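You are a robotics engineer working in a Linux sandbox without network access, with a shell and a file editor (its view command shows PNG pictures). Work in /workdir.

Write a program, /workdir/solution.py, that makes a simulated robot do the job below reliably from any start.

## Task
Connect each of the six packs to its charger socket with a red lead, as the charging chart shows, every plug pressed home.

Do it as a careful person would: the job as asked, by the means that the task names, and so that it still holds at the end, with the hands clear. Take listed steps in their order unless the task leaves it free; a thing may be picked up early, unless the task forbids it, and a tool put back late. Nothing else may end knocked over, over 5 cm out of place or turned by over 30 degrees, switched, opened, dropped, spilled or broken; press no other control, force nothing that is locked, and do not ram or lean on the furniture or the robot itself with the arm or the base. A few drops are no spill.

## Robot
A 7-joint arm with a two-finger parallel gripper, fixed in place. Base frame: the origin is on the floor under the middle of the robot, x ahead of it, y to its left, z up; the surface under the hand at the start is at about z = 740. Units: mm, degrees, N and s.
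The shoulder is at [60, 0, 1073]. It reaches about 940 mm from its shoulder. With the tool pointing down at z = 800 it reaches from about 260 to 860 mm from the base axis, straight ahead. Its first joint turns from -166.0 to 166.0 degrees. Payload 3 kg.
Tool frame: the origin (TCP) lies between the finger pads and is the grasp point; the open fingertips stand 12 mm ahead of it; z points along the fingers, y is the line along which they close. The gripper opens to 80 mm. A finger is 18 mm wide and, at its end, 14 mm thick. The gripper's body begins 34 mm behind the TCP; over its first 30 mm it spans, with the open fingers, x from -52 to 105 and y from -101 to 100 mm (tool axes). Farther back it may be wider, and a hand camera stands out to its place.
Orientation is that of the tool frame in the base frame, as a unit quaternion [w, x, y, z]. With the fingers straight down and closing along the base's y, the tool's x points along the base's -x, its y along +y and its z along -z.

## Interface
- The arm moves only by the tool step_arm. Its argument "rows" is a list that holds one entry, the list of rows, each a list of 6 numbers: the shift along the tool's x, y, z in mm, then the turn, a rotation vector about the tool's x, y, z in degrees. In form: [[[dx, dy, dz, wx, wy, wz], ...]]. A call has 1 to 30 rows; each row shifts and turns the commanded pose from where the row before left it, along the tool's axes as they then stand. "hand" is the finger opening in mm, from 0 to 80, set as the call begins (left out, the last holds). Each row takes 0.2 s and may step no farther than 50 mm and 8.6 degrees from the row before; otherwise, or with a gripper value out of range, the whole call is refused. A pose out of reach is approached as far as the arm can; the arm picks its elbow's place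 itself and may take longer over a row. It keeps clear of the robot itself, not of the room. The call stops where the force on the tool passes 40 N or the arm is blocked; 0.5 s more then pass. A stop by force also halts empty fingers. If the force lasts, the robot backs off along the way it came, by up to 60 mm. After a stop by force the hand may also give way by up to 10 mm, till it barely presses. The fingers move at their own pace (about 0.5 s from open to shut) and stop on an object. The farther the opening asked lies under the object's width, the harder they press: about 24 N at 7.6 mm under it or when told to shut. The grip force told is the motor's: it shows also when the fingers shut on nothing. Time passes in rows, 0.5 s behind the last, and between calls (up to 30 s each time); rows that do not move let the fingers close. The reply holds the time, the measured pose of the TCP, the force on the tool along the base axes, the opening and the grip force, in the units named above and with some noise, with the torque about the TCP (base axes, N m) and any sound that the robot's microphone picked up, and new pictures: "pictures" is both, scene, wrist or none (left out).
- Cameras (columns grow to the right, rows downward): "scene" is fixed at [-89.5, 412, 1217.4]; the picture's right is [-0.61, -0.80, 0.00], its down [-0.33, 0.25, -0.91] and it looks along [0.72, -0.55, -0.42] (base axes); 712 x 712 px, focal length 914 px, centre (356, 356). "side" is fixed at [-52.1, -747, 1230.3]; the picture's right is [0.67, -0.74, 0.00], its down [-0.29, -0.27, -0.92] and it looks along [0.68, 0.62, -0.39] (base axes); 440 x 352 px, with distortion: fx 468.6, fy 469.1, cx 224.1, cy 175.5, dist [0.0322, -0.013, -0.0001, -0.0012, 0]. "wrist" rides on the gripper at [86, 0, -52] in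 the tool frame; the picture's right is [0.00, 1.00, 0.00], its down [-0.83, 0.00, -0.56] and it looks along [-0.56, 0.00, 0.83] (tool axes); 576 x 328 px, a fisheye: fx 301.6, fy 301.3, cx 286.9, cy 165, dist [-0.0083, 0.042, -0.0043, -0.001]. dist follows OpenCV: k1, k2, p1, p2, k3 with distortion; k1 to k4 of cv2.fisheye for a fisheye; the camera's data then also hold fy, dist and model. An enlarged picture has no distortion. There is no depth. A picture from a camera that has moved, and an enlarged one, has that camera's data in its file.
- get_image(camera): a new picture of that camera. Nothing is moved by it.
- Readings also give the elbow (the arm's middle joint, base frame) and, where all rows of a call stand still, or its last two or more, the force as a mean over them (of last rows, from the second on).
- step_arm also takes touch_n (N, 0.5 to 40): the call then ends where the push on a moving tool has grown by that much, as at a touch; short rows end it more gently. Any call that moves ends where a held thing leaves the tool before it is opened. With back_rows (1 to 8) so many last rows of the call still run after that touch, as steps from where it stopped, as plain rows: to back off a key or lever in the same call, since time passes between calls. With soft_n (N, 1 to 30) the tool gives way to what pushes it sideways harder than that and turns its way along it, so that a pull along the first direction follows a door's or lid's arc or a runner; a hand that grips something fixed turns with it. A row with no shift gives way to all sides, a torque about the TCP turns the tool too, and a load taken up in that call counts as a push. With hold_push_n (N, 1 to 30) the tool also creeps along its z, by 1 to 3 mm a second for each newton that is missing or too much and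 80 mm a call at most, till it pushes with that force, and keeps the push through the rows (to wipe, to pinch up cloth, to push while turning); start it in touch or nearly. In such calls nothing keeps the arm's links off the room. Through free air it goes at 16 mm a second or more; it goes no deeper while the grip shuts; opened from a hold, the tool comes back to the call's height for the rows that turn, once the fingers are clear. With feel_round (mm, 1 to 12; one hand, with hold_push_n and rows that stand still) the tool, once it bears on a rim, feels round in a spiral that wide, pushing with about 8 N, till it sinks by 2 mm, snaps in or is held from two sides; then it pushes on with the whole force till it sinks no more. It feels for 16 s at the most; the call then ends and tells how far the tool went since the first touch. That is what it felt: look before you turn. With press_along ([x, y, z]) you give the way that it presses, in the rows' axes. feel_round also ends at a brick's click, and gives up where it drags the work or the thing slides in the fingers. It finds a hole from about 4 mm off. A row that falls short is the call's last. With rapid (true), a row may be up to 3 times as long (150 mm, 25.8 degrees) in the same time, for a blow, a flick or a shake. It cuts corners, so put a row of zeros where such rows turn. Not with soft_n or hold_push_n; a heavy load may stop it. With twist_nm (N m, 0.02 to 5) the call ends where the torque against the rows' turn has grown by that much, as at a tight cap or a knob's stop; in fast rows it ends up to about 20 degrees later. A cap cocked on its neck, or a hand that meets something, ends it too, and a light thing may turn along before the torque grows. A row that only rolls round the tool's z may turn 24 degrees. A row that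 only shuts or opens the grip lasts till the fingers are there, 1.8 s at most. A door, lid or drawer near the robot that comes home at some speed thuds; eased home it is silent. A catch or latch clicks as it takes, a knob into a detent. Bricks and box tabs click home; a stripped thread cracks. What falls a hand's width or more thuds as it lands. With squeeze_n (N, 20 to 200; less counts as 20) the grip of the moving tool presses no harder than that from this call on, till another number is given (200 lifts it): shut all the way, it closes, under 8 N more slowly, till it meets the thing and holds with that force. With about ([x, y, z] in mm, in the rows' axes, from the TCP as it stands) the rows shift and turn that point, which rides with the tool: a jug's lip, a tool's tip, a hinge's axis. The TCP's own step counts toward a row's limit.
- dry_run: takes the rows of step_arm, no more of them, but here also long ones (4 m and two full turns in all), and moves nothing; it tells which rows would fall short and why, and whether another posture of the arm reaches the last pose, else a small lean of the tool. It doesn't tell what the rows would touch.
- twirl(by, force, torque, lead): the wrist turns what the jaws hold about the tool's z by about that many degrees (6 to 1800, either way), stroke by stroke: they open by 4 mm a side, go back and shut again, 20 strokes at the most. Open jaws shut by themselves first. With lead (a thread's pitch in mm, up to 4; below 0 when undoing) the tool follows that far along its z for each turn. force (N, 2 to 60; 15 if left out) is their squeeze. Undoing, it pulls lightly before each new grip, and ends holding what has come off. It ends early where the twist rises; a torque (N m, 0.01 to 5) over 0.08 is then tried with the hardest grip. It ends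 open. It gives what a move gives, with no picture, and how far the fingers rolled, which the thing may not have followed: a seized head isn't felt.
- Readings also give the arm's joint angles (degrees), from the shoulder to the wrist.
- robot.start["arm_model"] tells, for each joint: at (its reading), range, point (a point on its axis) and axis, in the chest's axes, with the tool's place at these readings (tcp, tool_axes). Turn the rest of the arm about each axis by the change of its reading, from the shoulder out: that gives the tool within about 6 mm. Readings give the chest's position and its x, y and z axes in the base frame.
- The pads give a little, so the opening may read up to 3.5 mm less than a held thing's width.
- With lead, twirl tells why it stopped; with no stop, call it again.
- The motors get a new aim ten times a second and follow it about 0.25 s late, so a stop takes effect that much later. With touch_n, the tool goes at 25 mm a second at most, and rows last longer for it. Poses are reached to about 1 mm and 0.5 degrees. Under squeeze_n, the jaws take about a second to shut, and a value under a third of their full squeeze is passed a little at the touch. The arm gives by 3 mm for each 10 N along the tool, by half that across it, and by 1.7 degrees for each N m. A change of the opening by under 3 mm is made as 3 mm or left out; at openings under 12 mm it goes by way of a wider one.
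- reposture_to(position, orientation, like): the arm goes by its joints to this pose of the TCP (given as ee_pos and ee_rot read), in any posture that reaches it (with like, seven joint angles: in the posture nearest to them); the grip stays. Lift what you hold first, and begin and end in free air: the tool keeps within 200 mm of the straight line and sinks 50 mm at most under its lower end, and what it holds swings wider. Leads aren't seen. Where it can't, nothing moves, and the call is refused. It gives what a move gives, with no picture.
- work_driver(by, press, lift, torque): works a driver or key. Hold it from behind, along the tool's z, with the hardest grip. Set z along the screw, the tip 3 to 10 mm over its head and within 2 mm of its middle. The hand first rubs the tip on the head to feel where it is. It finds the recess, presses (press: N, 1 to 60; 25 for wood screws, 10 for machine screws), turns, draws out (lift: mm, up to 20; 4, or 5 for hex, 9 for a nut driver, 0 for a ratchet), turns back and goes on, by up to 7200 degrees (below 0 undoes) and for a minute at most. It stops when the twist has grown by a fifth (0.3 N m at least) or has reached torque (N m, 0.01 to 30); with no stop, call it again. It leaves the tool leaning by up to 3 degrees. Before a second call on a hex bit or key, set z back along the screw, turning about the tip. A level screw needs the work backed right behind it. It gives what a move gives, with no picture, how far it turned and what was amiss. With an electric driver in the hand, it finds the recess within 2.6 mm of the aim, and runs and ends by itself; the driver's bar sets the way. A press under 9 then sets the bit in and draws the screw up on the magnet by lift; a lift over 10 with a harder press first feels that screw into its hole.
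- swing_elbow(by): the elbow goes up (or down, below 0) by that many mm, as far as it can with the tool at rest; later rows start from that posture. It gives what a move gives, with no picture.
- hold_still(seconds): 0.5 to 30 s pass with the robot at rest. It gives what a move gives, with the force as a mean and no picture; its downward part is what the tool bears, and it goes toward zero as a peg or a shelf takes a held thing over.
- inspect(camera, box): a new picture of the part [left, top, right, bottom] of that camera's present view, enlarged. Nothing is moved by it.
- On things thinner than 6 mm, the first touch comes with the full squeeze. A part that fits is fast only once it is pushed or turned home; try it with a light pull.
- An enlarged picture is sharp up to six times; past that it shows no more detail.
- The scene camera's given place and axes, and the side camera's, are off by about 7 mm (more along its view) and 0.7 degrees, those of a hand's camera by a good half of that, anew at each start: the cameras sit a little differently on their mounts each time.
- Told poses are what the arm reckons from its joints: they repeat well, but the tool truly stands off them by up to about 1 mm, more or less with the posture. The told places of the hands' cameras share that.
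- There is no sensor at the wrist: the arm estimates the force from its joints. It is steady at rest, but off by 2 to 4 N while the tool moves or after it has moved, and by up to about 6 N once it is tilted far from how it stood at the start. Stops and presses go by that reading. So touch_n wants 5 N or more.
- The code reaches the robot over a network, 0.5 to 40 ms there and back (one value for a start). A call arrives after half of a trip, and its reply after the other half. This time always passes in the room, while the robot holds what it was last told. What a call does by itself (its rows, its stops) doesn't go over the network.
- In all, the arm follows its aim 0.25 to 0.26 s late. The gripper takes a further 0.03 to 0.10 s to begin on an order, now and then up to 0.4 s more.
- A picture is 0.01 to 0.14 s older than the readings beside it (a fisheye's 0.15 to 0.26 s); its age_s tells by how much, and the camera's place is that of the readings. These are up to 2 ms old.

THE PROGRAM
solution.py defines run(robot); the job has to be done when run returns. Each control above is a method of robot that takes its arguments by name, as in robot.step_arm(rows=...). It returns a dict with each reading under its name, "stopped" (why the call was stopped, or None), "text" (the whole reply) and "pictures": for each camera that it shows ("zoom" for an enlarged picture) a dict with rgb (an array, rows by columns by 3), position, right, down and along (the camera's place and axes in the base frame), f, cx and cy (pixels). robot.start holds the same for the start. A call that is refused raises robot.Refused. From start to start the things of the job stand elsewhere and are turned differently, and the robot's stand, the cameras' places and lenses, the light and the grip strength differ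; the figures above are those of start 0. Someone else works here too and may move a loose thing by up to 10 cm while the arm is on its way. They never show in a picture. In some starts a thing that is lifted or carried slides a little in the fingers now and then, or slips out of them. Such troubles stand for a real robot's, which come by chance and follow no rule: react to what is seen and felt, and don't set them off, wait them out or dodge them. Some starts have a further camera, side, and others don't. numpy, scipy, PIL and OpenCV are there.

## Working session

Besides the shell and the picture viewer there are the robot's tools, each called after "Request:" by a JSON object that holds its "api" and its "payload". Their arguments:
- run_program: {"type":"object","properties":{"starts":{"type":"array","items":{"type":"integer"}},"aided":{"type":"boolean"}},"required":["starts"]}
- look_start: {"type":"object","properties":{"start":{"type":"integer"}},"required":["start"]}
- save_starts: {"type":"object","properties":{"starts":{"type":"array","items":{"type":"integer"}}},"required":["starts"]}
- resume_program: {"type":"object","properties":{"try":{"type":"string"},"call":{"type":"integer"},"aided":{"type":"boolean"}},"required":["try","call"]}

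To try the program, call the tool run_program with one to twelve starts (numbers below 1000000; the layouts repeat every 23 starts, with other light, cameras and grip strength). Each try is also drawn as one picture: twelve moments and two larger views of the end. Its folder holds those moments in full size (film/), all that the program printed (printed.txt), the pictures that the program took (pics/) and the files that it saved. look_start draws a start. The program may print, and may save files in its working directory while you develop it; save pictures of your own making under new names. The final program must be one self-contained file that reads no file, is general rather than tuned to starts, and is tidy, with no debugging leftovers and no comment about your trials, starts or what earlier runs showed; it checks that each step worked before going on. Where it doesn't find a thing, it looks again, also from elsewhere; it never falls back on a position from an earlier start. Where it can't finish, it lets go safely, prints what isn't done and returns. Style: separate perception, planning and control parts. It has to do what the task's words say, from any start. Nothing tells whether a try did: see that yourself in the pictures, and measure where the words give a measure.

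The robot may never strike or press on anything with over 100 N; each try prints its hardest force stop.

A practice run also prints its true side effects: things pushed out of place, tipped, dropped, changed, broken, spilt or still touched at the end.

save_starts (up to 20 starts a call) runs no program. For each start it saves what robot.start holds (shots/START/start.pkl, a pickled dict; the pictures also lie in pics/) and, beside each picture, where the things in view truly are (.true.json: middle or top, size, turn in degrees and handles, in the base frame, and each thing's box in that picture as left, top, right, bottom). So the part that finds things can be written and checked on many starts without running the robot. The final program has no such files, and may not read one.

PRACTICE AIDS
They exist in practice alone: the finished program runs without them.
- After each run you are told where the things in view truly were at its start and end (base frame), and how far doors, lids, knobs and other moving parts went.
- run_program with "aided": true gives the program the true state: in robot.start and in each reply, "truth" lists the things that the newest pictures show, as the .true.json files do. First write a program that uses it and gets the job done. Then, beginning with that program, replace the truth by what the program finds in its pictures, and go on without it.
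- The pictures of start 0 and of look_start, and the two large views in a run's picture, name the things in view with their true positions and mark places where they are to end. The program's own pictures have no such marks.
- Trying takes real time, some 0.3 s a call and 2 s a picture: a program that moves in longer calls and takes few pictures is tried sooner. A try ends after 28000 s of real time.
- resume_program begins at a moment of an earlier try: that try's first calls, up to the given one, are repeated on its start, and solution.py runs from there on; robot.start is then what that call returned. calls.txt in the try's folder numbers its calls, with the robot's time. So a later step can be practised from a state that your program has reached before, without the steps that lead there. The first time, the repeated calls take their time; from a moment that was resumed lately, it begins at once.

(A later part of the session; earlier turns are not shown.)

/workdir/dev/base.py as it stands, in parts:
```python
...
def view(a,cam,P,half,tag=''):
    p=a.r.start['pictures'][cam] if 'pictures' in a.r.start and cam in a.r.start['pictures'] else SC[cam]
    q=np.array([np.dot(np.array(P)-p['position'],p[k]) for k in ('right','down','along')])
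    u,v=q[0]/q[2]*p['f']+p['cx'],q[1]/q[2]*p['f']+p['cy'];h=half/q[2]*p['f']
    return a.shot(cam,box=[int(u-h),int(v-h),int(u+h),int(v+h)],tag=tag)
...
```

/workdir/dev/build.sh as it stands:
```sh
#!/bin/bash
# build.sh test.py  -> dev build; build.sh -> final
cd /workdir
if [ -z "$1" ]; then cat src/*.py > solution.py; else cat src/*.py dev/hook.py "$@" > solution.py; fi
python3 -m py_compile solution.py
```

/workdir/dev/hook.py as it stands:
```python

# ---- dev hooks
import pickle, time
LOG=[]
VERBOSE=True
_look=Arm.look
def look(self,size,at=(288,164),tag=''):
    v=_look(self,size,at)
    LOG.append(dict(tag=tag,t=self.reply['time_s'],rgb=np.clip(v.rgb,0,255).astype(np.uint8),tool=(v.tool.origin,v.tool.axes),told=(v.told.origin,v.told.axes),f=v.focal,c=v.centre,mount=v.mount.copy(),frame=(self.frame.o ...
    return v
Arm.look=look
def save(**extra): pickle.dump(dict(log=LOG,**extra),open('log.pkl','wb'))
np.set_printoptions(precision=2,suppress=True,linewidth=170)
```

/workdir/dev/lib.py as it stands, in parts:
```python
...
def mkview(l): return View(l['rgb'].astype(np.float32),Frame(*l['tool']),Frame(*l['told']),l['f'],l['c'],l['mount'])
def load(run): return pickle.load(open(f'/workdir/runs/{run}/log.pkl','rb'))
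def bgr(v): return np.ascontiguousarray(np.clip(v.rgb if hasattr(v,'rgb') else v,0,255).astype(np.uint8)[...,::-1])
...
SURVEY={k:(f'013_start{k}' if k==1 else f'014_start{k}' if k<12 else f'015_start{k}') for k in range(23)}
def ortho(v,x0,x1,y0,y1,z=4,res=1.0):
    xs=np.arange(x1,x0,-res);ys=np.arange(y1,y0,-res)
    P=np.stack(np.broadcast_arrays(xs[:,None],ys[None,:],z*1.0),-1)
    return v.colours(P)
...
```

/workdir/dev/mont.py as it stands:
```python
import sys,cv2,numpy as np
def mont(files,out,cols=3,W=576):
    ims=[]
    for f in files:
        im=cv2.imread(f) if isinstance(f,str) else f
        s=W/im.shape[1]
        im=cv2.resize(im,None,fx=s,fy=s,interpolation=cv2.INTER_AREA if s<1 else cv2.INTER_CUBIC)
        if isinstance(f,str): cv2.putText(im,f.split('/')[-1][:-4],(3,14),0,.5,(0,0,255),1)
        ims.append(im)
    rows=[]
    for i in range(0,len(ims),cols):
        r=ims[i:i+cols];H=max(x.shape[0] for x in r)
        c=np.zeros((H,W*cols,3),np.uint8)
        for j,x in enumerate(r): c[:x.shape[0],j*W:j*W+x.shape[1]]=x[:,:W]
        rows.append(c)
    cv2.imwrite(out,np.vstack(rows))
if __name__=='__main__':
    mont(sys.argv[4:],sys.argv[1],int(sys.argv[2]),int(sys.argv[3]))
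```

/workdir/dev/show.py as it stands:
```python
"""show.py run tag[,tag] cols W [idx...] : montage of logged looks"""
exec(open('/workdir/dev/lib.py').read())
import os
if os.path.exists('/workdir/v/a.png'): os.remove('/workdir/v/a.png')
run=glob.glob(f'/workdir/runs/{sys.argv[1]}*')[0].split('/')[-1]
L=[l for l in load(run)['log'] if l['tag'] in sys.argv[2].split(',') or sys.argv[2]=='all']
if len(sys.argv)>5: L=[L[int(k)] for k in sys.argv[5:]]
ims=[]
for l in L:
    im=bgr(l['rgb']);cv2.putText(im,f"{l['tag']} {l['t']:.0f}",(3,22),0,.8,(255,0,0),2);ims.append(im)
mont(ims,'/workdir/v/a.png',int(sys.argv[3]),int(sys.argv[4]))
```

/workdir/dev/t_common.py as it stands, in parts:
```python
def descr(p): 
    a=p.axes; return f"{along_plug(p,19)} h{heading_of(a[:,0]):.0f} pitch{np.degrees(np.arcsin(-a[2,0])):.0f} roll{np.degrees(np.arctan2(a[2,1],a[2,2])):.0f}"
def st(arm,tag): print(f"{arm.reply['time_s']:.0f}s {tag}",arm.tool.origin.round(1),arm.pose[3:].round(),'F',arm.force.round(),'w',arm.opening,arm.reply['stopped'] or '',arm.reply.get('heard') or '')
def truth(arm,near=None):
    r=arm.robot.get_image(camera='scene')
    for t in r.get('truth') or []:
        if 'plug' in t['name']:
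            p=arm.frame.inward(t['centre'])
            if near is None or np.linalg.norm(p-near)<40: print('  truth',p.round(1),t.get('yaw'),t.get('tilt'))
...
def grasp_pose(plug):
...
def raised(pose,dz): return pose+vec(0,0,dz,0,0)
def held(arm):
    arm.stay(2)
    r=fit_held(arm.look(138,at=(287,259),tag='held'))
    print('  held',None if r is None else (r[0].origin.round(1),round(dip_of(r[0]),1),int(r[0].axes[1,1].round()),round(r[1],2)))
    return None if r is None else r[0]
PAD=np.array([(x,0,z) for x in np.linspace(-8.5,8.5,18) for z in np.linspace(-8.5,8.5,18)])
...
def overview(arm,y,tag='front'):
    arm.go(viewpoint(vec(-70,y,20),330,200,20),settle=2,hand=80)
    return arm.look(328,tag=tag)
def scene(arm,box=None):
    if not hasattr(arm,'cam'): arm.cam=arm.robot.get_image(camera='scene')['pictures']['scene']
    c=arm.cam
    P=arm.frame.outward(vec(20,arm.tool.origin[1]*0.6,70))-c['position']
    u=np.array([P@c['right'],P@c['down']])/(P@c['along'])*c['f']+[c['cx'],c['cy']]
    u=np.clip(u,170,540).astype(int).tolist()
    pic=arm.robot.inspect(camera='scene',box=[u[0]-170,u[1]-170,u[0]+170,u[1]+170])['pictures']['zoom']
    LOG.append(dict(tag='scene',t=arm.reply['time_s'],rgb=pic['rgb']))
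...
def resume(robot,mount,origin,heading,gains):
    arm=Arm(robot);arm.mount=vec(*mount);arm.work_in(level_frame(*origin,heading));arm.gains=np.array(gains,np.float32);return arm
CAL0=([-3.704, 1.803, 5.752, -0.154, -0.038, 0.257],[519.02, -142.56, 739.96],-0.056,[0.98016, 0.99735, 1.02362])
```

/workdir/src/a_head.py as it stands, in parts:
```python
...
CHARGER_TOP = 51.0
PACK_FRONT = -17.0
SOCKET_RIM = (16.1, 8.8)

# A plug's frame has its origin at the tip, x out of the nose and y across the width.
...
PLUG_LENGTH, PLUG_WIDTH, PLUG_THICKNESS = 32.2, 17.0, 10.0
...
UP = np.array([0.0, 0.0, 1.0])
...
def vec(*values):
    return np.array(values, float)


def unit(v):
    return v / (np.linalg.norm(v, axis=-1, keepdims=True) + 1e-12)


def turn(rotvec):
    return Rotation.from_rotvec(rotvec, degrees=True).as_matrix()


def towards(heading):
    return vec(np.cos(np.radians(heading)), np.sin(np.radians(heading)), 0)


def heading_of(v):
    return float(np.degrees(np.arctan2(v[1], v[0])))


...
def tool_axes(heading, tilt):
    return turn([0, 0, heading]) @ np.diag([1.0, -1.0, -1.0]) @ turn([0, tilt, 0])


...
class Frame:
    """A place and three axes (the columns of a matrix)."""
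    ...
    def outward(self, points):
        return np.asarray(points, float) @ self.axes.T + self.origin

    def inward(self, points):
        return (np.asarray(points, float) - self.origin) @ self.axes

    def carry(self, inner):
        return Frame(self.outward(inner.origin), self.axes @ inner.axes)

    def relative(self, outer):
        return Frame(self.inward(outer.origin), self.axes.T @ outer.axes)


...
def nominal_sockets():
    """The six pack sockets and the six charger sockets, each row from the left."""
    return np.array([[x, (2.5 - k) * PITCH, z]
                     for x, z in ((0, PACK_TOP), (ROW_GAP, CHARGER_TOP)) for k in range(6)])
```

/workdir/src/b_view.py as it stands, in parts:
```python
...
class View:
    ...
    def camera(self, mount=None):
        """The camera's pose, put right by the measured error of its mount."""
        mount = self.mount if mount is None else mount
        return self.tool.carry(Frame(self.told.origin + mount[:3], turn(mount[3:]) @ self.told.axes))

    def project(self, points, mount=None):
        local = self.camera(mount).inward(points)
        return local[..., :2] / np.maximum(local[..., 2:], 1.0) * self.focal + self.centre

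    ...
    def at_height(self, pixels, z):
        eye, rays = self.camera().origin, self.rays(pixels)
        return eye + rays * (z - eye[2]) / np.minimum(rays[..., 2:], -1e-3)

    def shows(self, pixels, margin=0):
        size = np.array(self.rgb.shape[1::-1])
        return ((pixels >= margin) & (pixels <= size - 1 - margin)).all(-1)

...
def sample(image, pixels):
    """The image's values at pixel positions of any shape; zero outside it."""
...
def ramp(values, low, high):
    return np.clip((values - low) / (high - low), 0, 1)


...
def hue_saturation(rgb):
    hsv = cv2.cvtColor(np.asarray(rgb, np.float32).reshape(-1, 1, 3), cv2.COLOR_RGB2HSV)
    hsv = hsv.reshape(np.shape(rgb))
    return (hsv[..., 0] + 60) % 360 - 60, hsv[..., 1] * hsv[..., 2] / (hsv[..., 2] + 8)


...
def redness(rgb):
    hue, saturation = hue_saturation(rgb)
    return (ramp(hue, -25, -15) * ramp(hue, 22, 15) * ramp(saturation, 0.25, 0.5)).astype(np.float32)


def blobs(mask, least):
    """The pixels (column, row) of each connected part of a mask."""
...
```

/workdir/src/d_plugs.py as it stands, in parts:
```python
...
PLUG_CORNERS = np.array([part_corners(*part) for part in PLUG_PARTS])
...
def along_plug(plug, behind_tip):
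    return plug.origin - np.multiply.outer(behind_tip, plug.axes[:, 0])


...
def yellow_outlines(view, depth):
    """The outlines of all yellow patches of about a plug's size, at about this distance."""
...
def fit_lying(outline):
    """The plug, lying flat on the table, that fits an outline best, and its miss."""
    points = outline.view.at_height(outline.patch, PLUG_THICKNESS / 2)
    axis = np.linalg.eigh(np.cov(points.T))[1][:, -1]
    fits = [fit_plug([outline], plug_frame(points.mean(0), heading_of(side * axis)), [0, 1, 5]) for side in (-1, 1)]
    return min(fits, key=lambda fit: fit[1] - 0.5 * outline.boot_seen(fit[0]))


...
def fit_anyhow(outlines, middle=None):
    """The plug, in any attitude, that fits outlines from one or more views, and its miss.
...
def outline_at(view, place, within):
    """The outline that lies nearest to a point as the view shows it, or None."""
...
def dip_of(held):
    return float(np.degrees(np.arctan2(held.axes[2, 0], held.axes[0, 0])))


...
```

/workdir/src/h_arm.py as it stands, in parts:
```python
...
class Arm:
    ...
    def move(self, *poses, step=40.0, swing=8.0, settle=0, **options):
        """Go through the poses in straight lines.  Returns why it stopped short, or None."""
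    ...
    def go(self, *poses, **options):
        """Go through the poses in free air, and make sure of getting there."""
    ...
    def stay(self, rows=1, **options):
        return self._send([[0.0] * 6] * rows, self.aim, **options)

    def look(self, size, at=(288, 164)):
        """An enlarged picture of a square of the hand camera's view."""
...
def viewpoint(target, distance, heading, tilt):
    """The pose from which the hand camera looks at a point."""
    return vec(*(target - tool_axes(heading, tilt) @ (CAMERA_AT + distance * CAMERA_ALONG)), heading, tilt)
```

Request:
{"api": "resume_program", "payload": {"try": "020_start0", "call": 34, "aided": true}}

```text
start 0: the program ran to its end; ended at 69 s after 20 calls; force stops 0; side effects: none; picture: runs/022_start0/film.png
truly, at the start (base frame, mm): charging lead middle [659.0, 33.0, 754.0]; yellow plug middle [756.0, 3.0, 745.0], turned -104.0 degrees; yellow plug middle [556.0, 52.0, 745.0], turned -104.0 degrees; charging lead middle [640.0, 85.0, 743.0]; yellow plug middle [741.0, 65.0, 745.0], turned -101.0 degrees; yellow plug middle [539.0, 105.0, 745.0], turned -101.0 degrees; charging lead middle [550.0, 155.0, 743.0]; yellow plug middle [652.0, 168.0, 745.0], turned -83.0 degrees; yellow plug middle [447.0, 143.0, 745.0], turned -83.0 degrees; charging lead middle [697.0, -328.0, 744.0]; yellow plug middle [799.0, -318.0, 745.0], turned -85.0 degrees; yellow plug middle [594.0, -335.0, 745.0], turned -85.0 degrees; charging lead middle [562.0, -371.0, 743.0]; yellow plug middle [660.0, -405.0, 745.0], turned -109.0 degrees; yellow plug middle [465.0, -336.0, 745.0], turned -109.0 degrees; charging lead middle [629.0, -461.0, 743.0]
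truly, at the end (base frame, mm): charging lead middle [659.0, 33.0, 754.0]; yellow plug middle [756.0, 3.0, 745.0], turned -104.0 degrees; yellow plug middle [556.0, 52.0, 745.0], turned -104.0 degrees; charging lead middle [640.0, 85.0, 743.0]; yellow plug middle [741.0, 65.0, 745.0], turned -101.0 degrees; yellow plug middle [539.0, 105.0, 745.0], turned -101.0 degrees; charging lead middle [550.0, 155.0, 743.0]; yellow plug middle [652.0, 168.0, 745.0], turned -83.0 degrees; yellow plug middle [447.0, 143.0, 745.0], turned -83.0 degrees; charging lead middle [697.0, -328.0, 744.0]; yellow plug middle [799.0, -318.0, 745.0], turned -85.0 degrees; yellow plug middle [594.0, -335.0, 745.0], turned -85.0 degrees; charging lead middle [450.0, -216.0, 810.0]; yellow plug middle [388.0, -160.0, 757.0], turned 86.0 degrees; yellow plug middle [515.0, -268.0, 786.0], turned 1.0 degrees; charging lead middle [629.0, -461.0, 743.0]
62s start [   0.2 -135.    56.9] [270.  -4.] F [-0.  1.  3.] w 16.0 stopped in row 5: it sank and bears again, or is held from two sides; the commanded pose is now the measured one snap
  truth [   0.1 -126.4   44. ] 0.0 4
63s open [   0.2 -135.    56.8] [270.  -4.] F [0. 1. 1.] w 30.1  
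  truth [   0.1 -126.4   44. ] 0.0 4
64s up [   0.4 -135.3   81.8] [270.   0.] F [-1. -1. -1.] w 30.1  
  truth [   0.1 -126.4   44. ] 0.0 4
65s side [  -9.7 -138.5   83.8] [280.   0.] F [ 1.  0. -1.] w 30.1  
  truth [   0.1 -126.4   44. ] 0.0 4
66s side [ -18.9 -140.7   85.6] [290.   0.] F [ 4.  2. -3.] w 30.7  
  truth [  -2.9 -126.4   45. ] 1.0 10
67s side [ -29.2 -145.3   89.9] [300.   0.] F [ 2. -0.  1.] w 30.1  
  truth [  -2.9 -125.4   45. ] 1.0 11
69s side [ -69.9 -165.    89.5] [330.   0.] F [ 0. -1. -1.] w 30.1  
  truth [  -3.9 -125.4   46. ] 1.0 15
```

```bash
cd /workdir
cat > dev/t_two.py <<'EOF'
def run(robot):
    arm=resume(robot,*CAL0)
    S=vec(0,-125,43)
    def rep(t): st(arm,t);truth(arm,S)
    try:
        p=arm.pose
        arm.stay(3,hand=30)
        arm.go(vec(0,-125,92,270,0),step=8);rep('up');scene(arm)
        arm.go(vec(0,-125,92,360,0),swing=5);rep('turned');scene(arm)
        arm.go(vec(0,-125,200,360,0),step=12);rep('up');scene(arm);truth(arm,vec(-130,-110,20));truth(arm,vec(-120,-60,20))
        v=overview(arm,-100)
        for o in yellow_outlines(v,320):
            m=v.at_height(o.patch.mean(0),12)
            if m[0]<-70 and m[1]>-170: p,e=fit_anyhow([o]);print('  cand',descr(p),round(e,2))
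        arm.go(vec(0,-75,200,180,0),hand=10);arm.go(vec(0,-75,58,180,0),step=8,settle=2);rep('palm 29 above');scene(arm)
        arm.go(vec(0,-75,48,180,0),step=8,settle=2);rep('palm 19 above');scene(arm)
        arm.go(vec(0,-75,200,180,0),step=12);rep('up');scene(arm)
        arm.go(vec(0,-28,200,180,0));arm.go(vec(0,-28,46,180,0),step=8,settle=2);rep('palm end 17 above');scene(arm)
        arm.go(vec(0,-28,200,180,0),step=12);rep('up')
        arm.go(vec(-97,-125,200,270,0));arm.go(vec(-97,-125,40,270,0),step=8,settle=2);rep('palm end 11 above');scene(arm)
        arm.go(vec(-97,-125,200,270,0),step=12);rep('up');scene(arm)
    finally: save()
EOF
dev/build.sh dev/t_common.py dev/t_two.py
```

```text
(no output)
```

Request:
{"api": "resume_program", "payload": {"try": "020_start0", "call": 34, "aided": true}}

```text
start 0: the program ran to its end; ended at 108 s after 38 calls; force stops 0; side effects: none; picture: runs/023_start0/film.png
truly, at the start (base frame, mm): charging lead middle [659.0, 33.0, 754.0]; yellow plug middle [756.0, 3.0, 745.0], turned -104.0 degrees; yellow plug middle [556.0, 52.0, 745.0], turned -104.0 degrees; charging lead middle [640.0, 85.0, 743.0]; yellow plug middle [741.0, 65.0, 745.0], turned -101.0 degrees; yellow plug middle [539.0, 105.0, 745.0], turned -101.0 degrees; charging lead middle [550.0, 155.0, 743.0]; yellow plug middle [652.0, 168.0, 745.0], turned -83.0 degrees; yellow plug middle [447.0, 143.0, 745.0], turned -83.0 degrees; charging lead middle [697.0, -328.0, 744.0]; yellow plug middle [799.0, -318.0, 745.0], turned -85.0 degrees; yellow plug middle [594.0, -335.0, 745.0], turned -85.0 degrees; charging lead middle [562.0, -371.0, 743.0]; yellow plug middle [660.0, -405.0, 745.0], turned -109.0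 degrees; yellow plug middle [465.0, -336.0, 745.0], turned -109.0 degrees; charging lead middle [629.0, -461.0, 743.0]
truly, at the end (base frame, mm): charging lead middle [659.0, 33.0, 754.0]; yellow plug middle [756.0, 3.0, 745.0], turned -104.0 degrees; yellow plug middle [556.0, 52.0, 745.0], turned -104.0 degrees; charging lead middle [640.0, 85.0, 743.0]; yellow plug middle [741.0, 65.0, 745.0], turned -101.0 degrees; yellow plug middle [539.0, 105.0, 745.0], turned -101.0 degrees; charging lead middle [550.0, 155.0, 743.0]; yellow plug middle [652.0, 168.0, 745.0], turned -83.0 degrees; yellow plug middle [447.0, 143.0, 745.0], turned -83.0 degrees; charging lead middle [697.0, -328.0, 744.0]; yellow plug middle [799.0, -318.0, 745.0], turned -85.0 degrees; yellow plug middle [594.0, -335.0, 745.0], turned -85.0 degrees; charging lead middle [489.0, -203.0, 800.0]; yellow plug middle [458.0, -114.0, 754.0], turned 44.0 degrees; yellow plug middle [520.0, -268.0, 785.0], turned 1.0 degrees; charging lead middle [629.0, -461.0, 743.0]
64s up [   0.6 -125.    89.7] [270.   0.] F [ 0. -2. -5.] w 29.8  
  truth [  -0.9 -124.4   45. ] 1.0 4
69s turned [  -0.2 -124.9   91.6] [360.   0.] F [ 0. -1. -1.] w 30.1  
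  truth [   0.1 -124.4   45. ] 1.0 3
71s up [   0.  -124.5  199. ] [360.   0.] F [ 0. -0.  0.] w 30.1  
  truth [   0.1 -124.4   45. ] 1.0 3
83s palm 29 above [  0.4 -74.5  57.1] [180.   0.] F [ 1. -0. -0.] w 10.6  
  truth [   0.1 -124.4   45. ] 1.0 3
84s palm 19 above [  0.5 -74.7  47.9] [180.   0.] F [-1. -0.  1.] w 10.6  
  truth [   1.1 -124.4   45. ] 1.0 4
87s up [ -0.2 -74.3 199.1] [180.   0.] F [ 1. -0. -2.] w 10.6  
  truth [   0.1 -124.4   45. ] 1.0 2
93s palm end 17 above [  0.6 -27.9  46.4] [180.   0.] F [-1.  0.  3.] w 10.6  
  truth [   1.1 -124.4   45. ] 1.0 4
96s up [ -0.8 -27.9 198.7] [180.   0.] F [1. 0. 0.] w 10.6  
  truth [   1.1 -124.4   45. ] 1.0 3
105s palm end 11 above [ -96.7 -124.9   40. ] [270.   0.] F [-1.  1.  4.] w 10.6  
  truth [   2.1 -125.4   45. ] 1.0 6
108s up [ -97.1 -125.2  198.1] [270.   0.] F [ 0. -0. -0.] w 10.6  
  truth [   1.1 -125.4   45. ] 1.0 4
```

```bash
cd /workdir; python3 dev/show.py 023 scene,front 4 330
```

```text
(no output)
```

View /workdir/v/a.png

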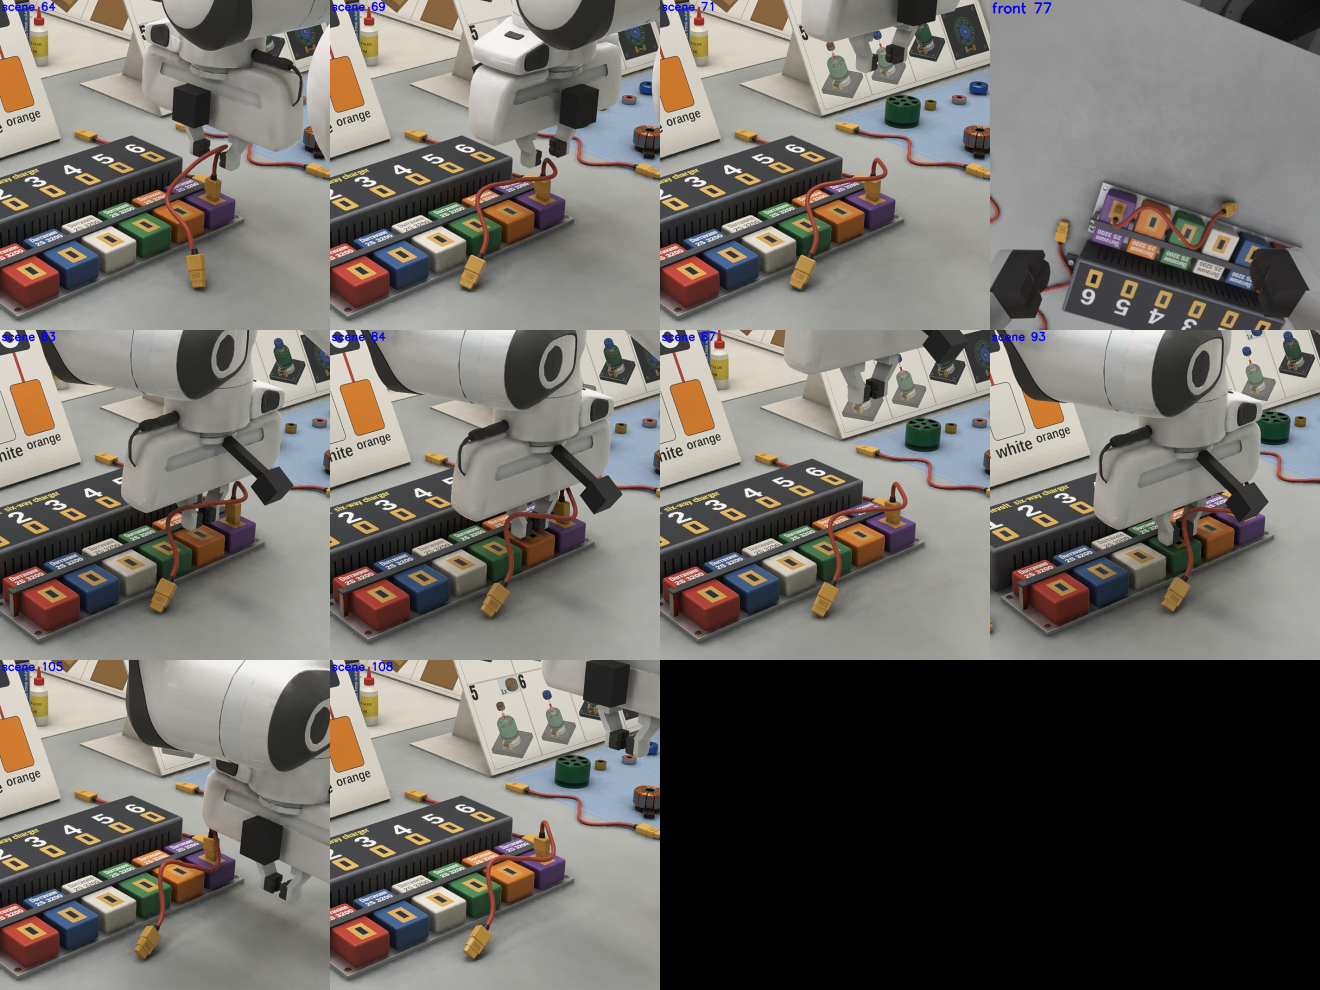

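```bash
cd /workdir
cat >> dev/t_common.py <<'EOF'
def pivot_of(h):
    q=h.inward(PAD);w=abs(h.axes[1,1])>.5
    m=(abs(q[:,2 if w else 1])<(5 if w else 8.4))&(q[:,0]>-PLUG_LENGTH)&(q[:,0]<-16)
    return PAD[m].mean(0) if m.any() else vec(0,0,5)
def table_path(h,spot,heading,load=4.0,final=94,over=5):
    out=[];d0=dip_of(h)
    n=max(2,int((final-d0)/4)+1);step=(final-d0)/n
    for i in range(n+1):
        d=dip_of(h);tilt=max(-28,d-90-over);R=tool_axes(heading,tilt)
        low=(h.outward(PLUG_CORNERS[0])@R.T)[:,2].min()-1
        tip=R@h.origin
        out.append(vec(spot[0]-tip[0],spot[1]-tip[1],-low-load,heading,tilt))
        C=pivot_of(h);Q=turn([0,-step,0]);h=Frame(C+Q@(h.origin-C),Q@h.axes)
    return out
EOF
cat > dev/t_two.py <<'EOF'
def run(robot):
    arm=resume(robot,*CAL0)
    try:
        arm.go(raised(arm.pose,50))
        xy=(-72,286)
        arm.go(viewpoint(vec(*xy,5),260,180,30),settle=3,hand=60)
        v=arm.look(160,tag='plug');o=outline_at(v,vec(*xy,5),25);plug,e=fit_lying(o)
        g=grasp_pose(plug);g[4]=45
        g[:3]=along_plug(plug,27)-tool_axes(*g[3:])@vec(-1,0,4.5);print(g);z=15.3
        g[:3]+=(z-g[2])*(UP+towards(g[3])*0.3)
        arm.go(raised(g,60),raised(g,12),hand=34)
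        arm.move(g,step=4,touch_n=6);st(arm,'at')
        arm.stay(4,hand=0);st(arm,'grip');scene(arm)
        arm.go(raised(g,35),vec(-150,g[1],70,g[3],20),vec(-150,60,75,180,0),step=25)
        for k in range(3):
            h=held(arm)
            if dip_of(h)>86: break
            path=table_path(h,(-150,60),180)
            arm.go(raised(path[0],10),step=15)
            arm.move(path[0],step=3,settle=2);st(arm,'on');scene(arm)
            n=len(path)
            for part in (path[1:n//3],path[n//3:2*n//3],path[2*n//3:]):
                if part: arm.move(*part,step=3,settle=2);st(arm,'sw');scene(arm)
            arm.go(vec(-150,60,75,180,0),step=15)
        h=held(arm)
        p=table_path(h,(-150,60),180)[0]
        arm.go(raised(p,10));arm.move(p,step=3,settle=2);st(arm,'on')
        for k in range(4): arm.move(arm.pose+vec(0,2,0,0,0),step=1);st(arm,'slide')
    finally: save()
EOF
dev/build.sh dev/t_common.py dev/t_two.py; sed -n 12,17p runs/020_start0/calls.txt
```

```text
12 18.1 s inspect
13 20.0 s step_arm
14 20.0 s inspect
15 25.0 s step_arm
16 25.0 s inspect
17 26.6 s step_arm
```

Request:
{"api": "resume_program", "payload": {"try": "020_start0", "call": 14, "aided": true}}

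```text
start 0: the program ran to its end; ended at 66 s after 43 calls; force stops 0; side effects: ch lead2 b is still touched; ch lead2 is still touched; picture: runs/024_start0/film.png
truly, at the start (base frame, mm): charging lead middle [659.0, 33.0, 754.0]; yellow plug middle [756.0, 3.0, 745.0], turned -104.0 degrees; yellow plug middle [556.0, 52.0, 745.0], turned -104.0 degrees; charging lead middle [640.0, 85.0, 743.0]; yellow plug middle [741.0, 65.0, 745.0], turned -101.0 degrees; yellow plug middle [539.0, 105.0, 745.0], turned -101.0 degrees; charging lead middle [550.0, 155.0, 743.0]; yellow plug middle [652.0, 168.0, 745.0], turned -83.0 degrees; yellow plug middle [447.0, 143.0, 745.0], turned -83.0 degrees; charging lead middle [697.0, -328.0, 744.0]; yellow plug middle [799.0, -318.0, 745.0], turned -85.0 degrees; yellow plug middle [594.0, -335.0, 745.0], turned -85.0 degrees; charging lead middle [562.0, -371.0, 743.0]; yellow plug middle [660.0, -405.0, 745.0], turned -109.0 degrees; yellow plug middle [465.0, -336.0, 745.0], turned -109.0 degrees; charging lead middle [629.0, -461.0, 743.0]
truly, at the end (base frame, mm): charging lead middle [659.0, 33.0, 754.0]; yellow plug middle [756.0, 3.0, 745.0], turned -104.0 degrees; yellow plug middle [556.0, 52.0, 745.0], turned -104.0 degrees; charging lead middle [640.0, 85.0, 743.0]; yellow plug middle [741.0, 65.0, 745.0], turned -101.0 degrees; yellow plug middle [539.0, 105.0, 745.0], turned -101.0 degrees; charging lead middle [409.0, -49.0, 797.0]; yellow plug middle [480.0, -2.0, 754.0], turned -55.0 degrees; yellow plug middle [368.0, -76.0, 759.0], turned -90.0 degrees; charging lead middle [697.0, -328.0, 744.0]; yellow plug middle [799.0, -318.0, 745.0], turned -85.0 degrees;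 yellow plug middle [594.0, -335.0, 745.0], turned -85.0 degrees; charging lead middle [562.0, -371.0, 743.0]; yellow plug middle [660.0, -405.0, 745.0], turned -109.0 degrees; yellow plug middle [465.0, -336.0, 745.0], turned -109.0 degrees; charging lead middle [629.0, -461.0, 743.0]
[-61.66 286.69   8.89 186.94  45.  ]
28s at [-63.  286.3  14.6] [187.  45.] F [1. 0. 0.] w 33.9 stopped in row 3: the force on the tool changed by as much as was asked; the commanded pose now lies on the row's line, as far along as the tool got 
29s grip [-63.  286.3  14.6] [187.  45.] F [ 1.  0. -0.] w 16.0  
  held (array([13.1, -0.6, 25.9]), 43.9, -1, np.float64(70.42))
40s on [-150.7   60.8   30.3] [180. -28.] F [ 1.  1. 16.] w 16.0  
41s sw [-153.4   61.1   30.2] [180. -28.] F [ 7. -1. 17.] w 16.0  
43s sw [-160.1   61.3   30.2] [180. -20.] F [ 3. -0. 12.] w 16.3  
45s sw [-157.8   61.    31.8] [180.  -1.] F [ 6. -0. 10.] w 16.3  
  held (array([-2.8, -0.1, 30.8]), 75.8, -1, np.float64(71.2))
51s on [-162.8   60.1   28.9] [180. -19.] F [ 1.  0. 15.] w 16.3  
52s sw [-162.1   59.9   29.3] [180. -16.] F [ 1.  0. 14.] w 16.3  
53s sw [-161.    60.2   29.9] [180.  -8.] F [ 2.  0. 13.] w 16.3  
55s sw [-160.1   59.9   30.6] [180.  -1.] F [ 3. -1. 14.] w 16.3  
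  held (array([-9. , -0.5, 30.1]), 90.6, -1, np.float64(68.93))
  held (array([-9.1, -0.5, 30.3]), 90.2, -1, np.float64(70.34))
61s on [-161.1   61.1   30. ] [180.  -5.] F [-1. -0. 15.] w 16.3  
62s slide [-161.    61.4   30. ] [180.  -5.] F [-0. -3. 15.] w 16.3  
64s slide [-161.    62.2   30. ] [180.  -5.] F [ 1. -6. 13.] w 16.3  
65s slide [-160.9   64.    29.8] [180.  -5.] F [-0. -8. 14.] w 16.3  
66s slide [-161.1   66.7   29.7] [180.  -5.] F [ 1. -7. 14.] w 16.3
```

```bash
cd /workdir
python3 - <<'EOF'
exec(open('/workdir/dev/lib.py').read())
ims=[]
for k in range(23):
    D=load(SURVEY[k]);L=D['log'];o,A=L[-1]['frame'];F=Frame(o,A);hd=heading_of(A[:,0])
    S=F.outward(nominal_sockets())
    print(k,o.round(),round(hd),'b',[round(heading_of(S[i])-hd) for i in (0,5,6,11)],'r',[round(np.hypot(*S[i,:2])) for i in (6,11)],'robot at',F.inward([0,0,0])[:2].round())
    if k in (0,4,10,13,9,20):
        v=[mkview(l) for l in L if l['tag']=='side']
        w=[l for l in L if l['tag']=='wide'][0];w=mkview(w);w.tool=F.relative(w.tool);w.mount=v[0].mount
        a=ortho(w,-330,330,-520,480,res=2.5)
        b=np.concatenate([ortho(v[0],-330,330,0,480,res=2.5),ortho(v[1],-330,330,-520,0,res=2.5)],1)
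        ims+=[bgr(b)]
mont(ims,'/workdir/v/a.png',3,400)
EOF
```

```text
0 [ 519. -143.  740.] 0 b [-2, -27, -2, -23] r [617, 672] robot at [-519.  143.]
1 [ 519. -144.  741.] 0 b [-2, -27, -2, -24] r [617, 673] robot at [-519.  145.]
2 [569. -94. 739.] 0 b [3, -21, 3, -18] r [667, 702] robot at [-569.   94.]
3 [569. -42. 741.] 0 b [8, -16, 7, -14] r [671, 687] robot at [-569.   43.]
4 [569. -93. 740.] 0 b [3, -21, 3, -18] r [666, 701] robot at [-568.   94.]
5 [519. -43. 739.] 0 b [9, -18, 8, -15] r [622, 639] robot at [-519.   43.]
6 [519.   7. 740.] 0 b [14, -13, 12, -11] r [631, 628] robot at [-519.   -8.]
7 [570.   7. 740.] 0 b [13, -12, 11, -10] r [680, 678] robot at [-570.   -6.]
8 [519. -93. 740.] 0 b [3, -23, 3, -20] r [617, 653] robot at [-519.   93.]
9 [619. -94. 740.] 0 b [3, -19, 3, -17] r [717, 748] robot at [-619.   92.]
10 [503. 302. 739.] 45 b [-2, -25, -2, -22] r [667, 718] robot at [-569.  143.]
11 [570.   8. 741.] 0 b [13, -12, 11, -10] r [680, 677] robot at [-570.   -8.]
12 [ 569. -193.  739.] 0 b [-7, -29, -6, -26] r [669, 738] robot at [-568.  193.]
13 [433. 372. 741.] 45 b [8, -16, 7, -14] r [671, 687] robot at [-569.   43.]
14 [ 568. -194.  740.] 0 b [-7, -29, -6, -25] r [670, 738] robot at [-569.  192.]
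15 [520. -42. 740.] 0 b [9, -18, 8, -15] r [623, 640] robot at [-520.   42.]
16 [362. 442. 741.] 45 b [18, -7, 15, -6] r [691, 670] robot at [-569.  -58.]
17 [519. -93. 740.] 0 b [3, -23, 3, -20] r [617, 653] robot at [-518.   93.]
18 [519.   6. 740.] 0 b [14, -13, 12, -11] r [630, 628] robot at [-519.   -7.]
19 [ 519. -143.  740.] 0 b [-2, -27, -2, -23] r [616, 672] robot at [-519.  143.]
20 [519.   7. 740.] 0 b [14, -13, 12, -11] r [630, 628] robot at [-519.   -7.]
21 [519. -93. 740.] 0 b [3, -23, 3, -20] r [617, 654] robot at [-519.   95.]
22 [ 569. -193.  740.] 0 b [-7, -29, -6, -26] r [670, 738] robot at [-569.  193.]
```

View /workdir/v/a.png

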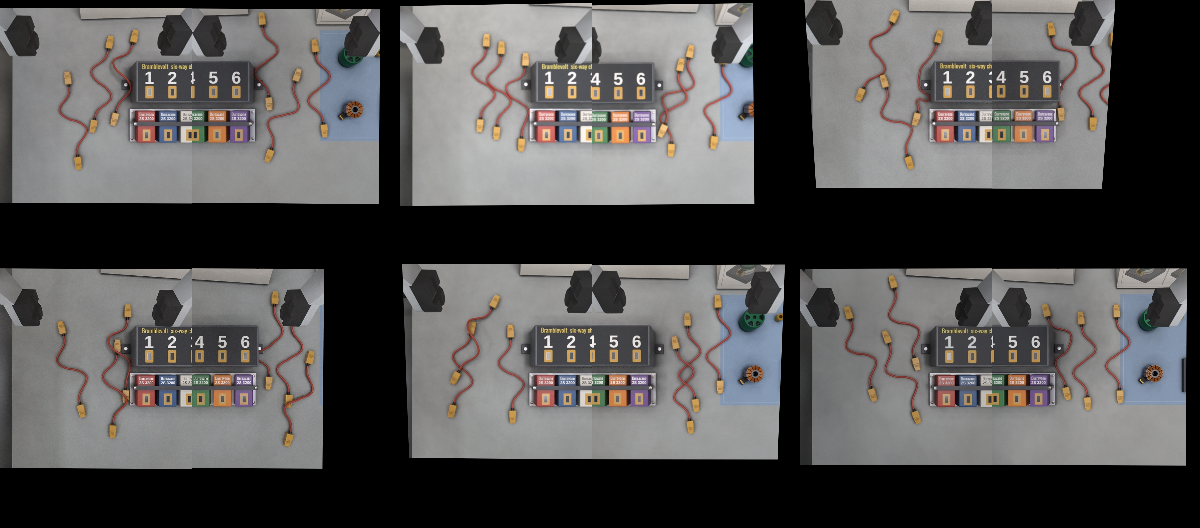

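```bash
cd /workdir; python3 - <<'EOF'
exec(open('/workdir/dev/lib.py').read())
ims=[]
for k in (0,9,16,12):
    L=load(SURVEY[k])['log']
    v=[mkview(l) for l in L if l['tag']=='chart'][0]
    ims.append(bgr(v))
mont(ims,'/workdir/v/a.png',2,500)
EOF
```

```text
(no output)
```

View /workdir/v/a.png

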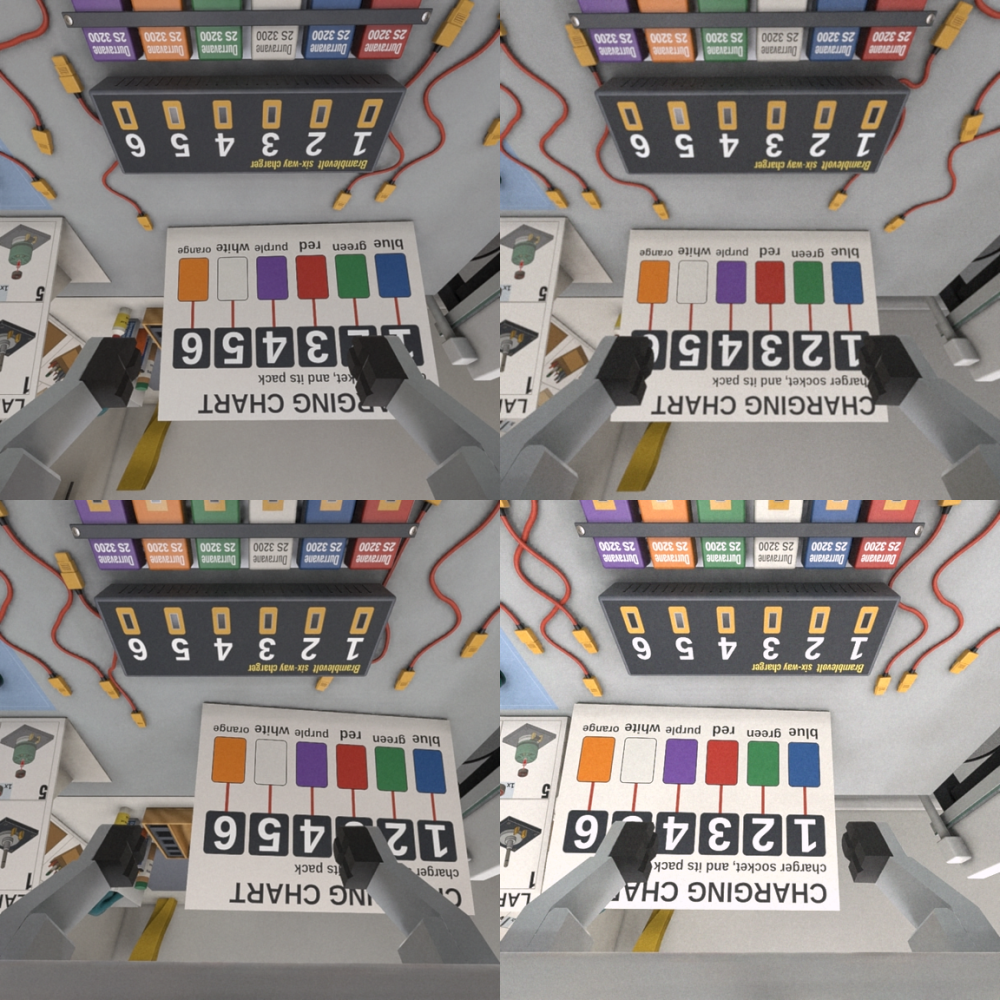

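```bash
cd /workdir; cat > src/e_chart.py <<'EOF'


# ---------------------------------------------------------------------------
# Perception: the chart
# ---------------------------------------------------------------------------

def chart_colours(view):
    """The colours of the chart's swatches for the sockets 1 to 6; None if they are not all seen.

    The swatches stand in a row, and a red line leads from each up to its number."""
    rgb = cv2.GaussianBlur(view.rgb, (0, 0), 1.0)
    red = redness(rgb)
    coloured = ndimage.binary_opening(hue_saturation(rgb)[1] > 0.35, iterations=4)
    marks = np.array([part.mean(0) for part in blobs(coloured, 300)]).reshape(-1, 2)
    marks = marks[view.at_height(marks, CHARGER_TOP)[:, 0] > CHARGER_BACK]
    leftward = view.camera().axes[1, :2]
    best, best_score = None, 9.0
    for a, b in itertools.permutations(marks, 2):
        for steps in range(3, 6):
            step = (b - a) / steps
            pitch = np.linalg.norm(step)
            if step @ leftward > -0.8 * pitch:
                continue
            upward = vec(step[1], -step[0])
            line = (np.linspace(-0.3, 0.3, 25)[:, None, None] * step + np.linspace(0.7, 1.0, 6)[:, None] * upward)
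            for first in range(6 - steps):
                slots = a + (np.arange(6) - first)[:, None] * step
                misses = np.linalg.norm(slots[:, None] - marks, axis=2).min(1) / pitch
                lines = sample(red, slots[:, None, None] + line).mean(2).max(1)
                score = ramp(misses, 0.4, 0.15).sum() + ramp(lines, 0.1, 0.4).sum()
                if score > best_score and view.shows(slots, pitch / 3).all():
                    best, best_score = slots, score
    return None if best is None else sample(cv2.GaussianBlur(rgb, (0, 0), 2.0), best)


def pack_colours(views):
    """The colours of the packs from the left, taken beside their sockets."""
    beside = np.array([(x, y, 0) for x in (-8, 0, 8) for y in (-16, -13, 13, 16)])
    colours = []
    for socket in nominal_sockets()[:6]:
        seen = [view.colours(socket + beside) for view in views if view.shows(view.project(socket + beside)).all()]
        colours.append(np.median(np.concatenate(seen), axis=0))
    return np.array(colours)


def match_colours(packs, swatches):
    """For each pack the number (from 0) of the swatch of its colour; None if that is not clear."""
    apart = np.linalg.norm(unit(packs)[:, None] - unit(swatches), axis=2)
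    chosen = linear_sum_assignment(apart)[1]
    return chosen.tolist() if (chosen == apart.argmin(1)).sum() >= 5 and apart[range(6), chosen].max() < 0.25 else None
EOF
python3 - <<'EOF'
s=open('/workdir/src/a_head.py').read()
s=s.replace("PACK_FRONT = -17.0\n","PACK_FRONT = -17.0\nCHARGER_BACK = 165.0\n")
open('/workdir/src/a_head.py','w').write(s)
exec(open('/workdir/dev/lib.py').read())
import time
for k in range(23):
    L=load(SURVEY[k])['log']
    v=[mkview(l) for l in L if l['tag']=='chart'][0]
    t=time.time();c=chart_colours(v);t=time.time()-t
    V=[mkview(l) for l in L if l['tag']=='cal']
    for w in V: w.mount=v.mount
    p=pack_colours(V)
    if c is None: print(k,None);continue
    A=np.linalg.norm(unit(p)[:,None]-unit(c),axis=2)
    print(k,match_colours(p,c),np.sort(A,1)[:,0].max().round(2),np.sort(A,1)[:,1].min().round(2),round(t,2),end=' | ')
EOF
```

```text
0 [2, 0, 4, 1, 5, 3] 0.15 0.2 0.05 | 1 None 0.24 0.2 0.05 | 2 [2, 0, 4, 1, 5, 3] 0.2 0.19 0.03 | 3 None 0.17 0.15 0.04 | 4 None
5 [2, 0, 4, 1, 5, 3] 0.15 0.19 0.03 | 6 None 0.23 0.26 0.03 | 7 [2, 0, 4, 1, 5, 3] 0.18 0.19 0.04 | 8 [2, 0, 4, 1, 5, 3] 0.18 0.19 0.04 | 9 [2, 0, 4, 1, 5, 3] 0.14 0.18 0.04 | 10 [2, 0, 4, 1, 5, 3] 0.18 0.17 0.04 | 11 None 0.19 0.15 0.04 | 12 [2, 0, 4, 1, 5, 3] 0.15 0.18 0.03 | 13 [2, 0, 4, 1, 5, 3] 0.15 0.19 0.04 | 14 [2, 0, 4, 1, 5, 3] 0.16 0.18 0.04 | 15 [2, 0, 4, 1, 5, 3] 0.14 0.19 0.05 | 16 [2, 0, 4, 1, 5, 3] 0.17 0.18 0.05 | 17 [2, 0, 4, 1, 5, 3] 0.17 0.17 0.04 | 18 [2, 0, 4, 1, 5, 3] 0.17 0.2 0.04 | 19 [2, 0, 4, 1, 5, 3] 0.14 0.18 0.03 | 20 [2, 0, 4, 1, 5, 3] 0.13 0.2 0.05 | 21 None 0.2 0.27 0.04 | 22 [2, 0, 4, 1, 5, 3] 0.18 0.17 0.03 | 
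```

```bash
cd /workdir; python3 - <<'EOF'
s=open('/workdir/src/e_chart.py').read()
s=s[:s.index("    apart = np.linalg.norm(unit(packs)")]+'''    def tint(colours):
        hue, saturation = hue_saturation(colours)
        return ramp(saturation, 0.12, 0.3) * np.exp(1j * np.radians(hue))

    apart = abs(tint(packs)[:, None] - tint(swatches))
    chosen = linear_sum_assignment(apart)[1]
    return chosen.tolist() if apart[range(6), chosen].max() < 0.5 else None
'''
open('/workdir/src/e_chart.py','w').write(s)
exec(open('/workdir/dev/lib.py').read())
ims=[]
for k in range(23):
    L=load(SURVEY[k])['log']
    v=[mkview(l) for l in L if l['tag']=='chart'][0]
    c=chart_colours(v)
    V=[mkview(l) for l in L if l['tag']=='cal']
    for w in V: w.mount=v.mount
    p=pack_colours(V)
    if c is None: print(k,None);ims.append(bgr(v));continue
    m=match_colours(p,c)
    hp,sp=hue_saturation(p);hc,sc=hue_saturation(c[[2,0,4,1,5,3]])
    print(k,m==[2,0,4,1,5,3],hp.round(),hc.round(),sp.round(2),sc.round(2)) if k%4==1 or m!=[2,0,4,1,5,3] else None
mont(ims,'/workdir/v/a.png',2,500)
EOF
```

```text
1 False [ 23. 222.  33.  92.  28.   6.] [  4. 217.  35. 135.  27. 268.] [0.45 0.16 0.3  0.29 0.62 0.25] [0.67 0.57 0.05 0.45 0.75 0.46]
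3 False [  9. 219.  30. 111.  29. 297.] [  4. 217.  31. 134.  27. 269.] [0.55 0.27 0.21 0.27 0.64 0.25] [0.68 0.57 0.05 0.45 0.75 0.45]
4 None
5 True [  3. 221.  34. 126.  26. 271.] [  4. 217.  31. 134.  27. 269.] [0.53 0.4  0.05 0.31 0.66 0.35] [0.67 0.57 0.05 0.45 0.75 0.45]
6 False [22. 44. 41. 38. 41. 31.] [  5. 217.  36. 133.  27. 269.] [0.5  0.44 0.3  0.32 0.52 0.27] [0.67 0.56 0.05 0.44 0.75 0.45]
9 True [  4. 218.  27. 132.  24. 270.] [  4. 216.  32. 133.  27. 269.] [0.52 0.38 0.06 0.31 0.63 0.36] [0.66 0.56 0.06 0.43 0.75 0.44]
13 True [  3. 220.  29. 134.  26. 270.] [  4. 217.  35. 135.  27. 268.] [0.53 0.4  0.06 0.35 0.7  0.42] [0.66 0.57 0.05 0.44 0.74 0.45]
17 True [  4. 219.  27. 132.  29. 271.] [  4. 217.  36. 136.  28. 268.] [0.5  0.41 0.04 0.31 0.64 0.36] [0.66 0.57 0.04 0.45 0.74 0.45]
21 False [34. 42. 37. 37. 32. 14.] [  5. 216.  29. 135.  28. 268.] [0.42 0.29 0.36 0.4  0.61 0.28] [0.67 0.57 0.06 0.45 0.76 0.45]
```

View /workdir/v/a.png

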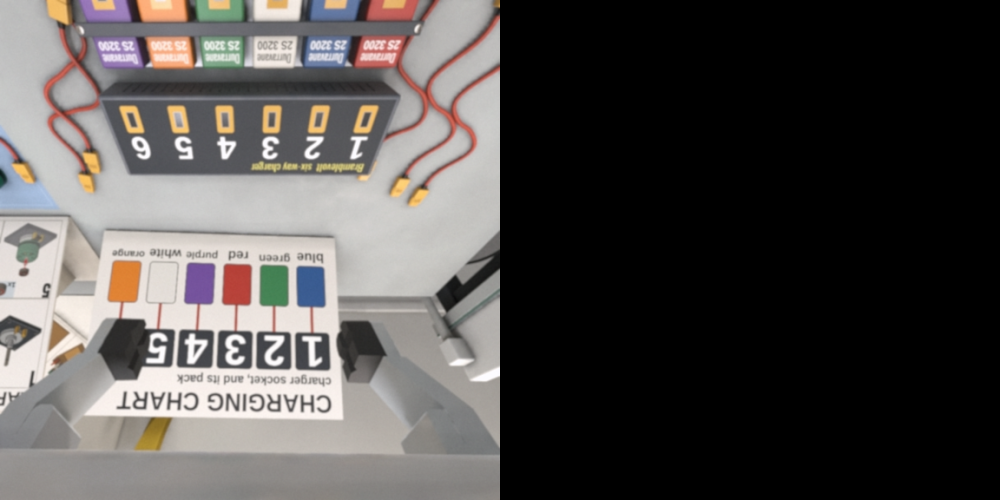

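```bash
cd /workdir; python3 - <<'EOF'
s=open('/workdir/src/e_chart.py').read()
s=s.replace("    red = redness(rgb)\n","    red = 1 - rgb[..., 1] / (rgb[..., 0] + 5)\n").replace("ramp(lines, 0.1, 0.4)","ramp(lines, 0.1, 0.25)")
s=s.replace('''def pack_colours(views):
    """The colours of the packs from the left, taken beside their sockets."""
    beside = np.array([(x, y, 0) for x in (-8, 0, 8) for y in (-16, -13, 13, 16)])
    colours = []
    for socket in nominal_sockets()[:6]:
        seen = [view.colours(socket + beside) for view in views if view.shows(view.project(socket + beside)).all()]
        colours.append(np.median(np.concatenate(seen), axis=0))
    return np.array(colours)
''','''def pack_colours(view):
    """The colours of the packs from the left, taken beside their sockets."""
    beside = np.array([(x, y, 0) for x in (-8, 0, 8) for y in (-16, -13, 13, 16)])
    return np.median(view.colours(nominal_sockets()[:6, None] + beside), axis=1)
''')
open('/workdir/src/e_chart.py','w').write(s)
exec(open('/workdir/dev/lib.py').read())
for k in range(23):
    L=load(SURVEY[k])['log']
    v=[mkview(l) for l in L if l['tag']=='chart'][0]
    c=chart_colours(v)
    l=[l for l in L if l['tag']=='cal'][0];w=mkview(l);w.mount=v.mount
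    w.tool=Frame(*L[-1]['frame']).relative(Frame(*l['frame']).carry(w.tool))
    p=pack_colours(w)
    print(k,None if c is None else match_colours(p,c)==[2,0,4,1,5,3],end='; ')
EOF
```

```text
0 True; 1 True; 2 True; 3 True; 4 True; 5 True; 6 True; 7 True; 8 True; 9 True; 10 True; 11 True; 12 True; 13 True; 14 True; 15 True; 16 True; 17 True; 18 True; 19 True; 20 True; 21 True; 22 True; 
```

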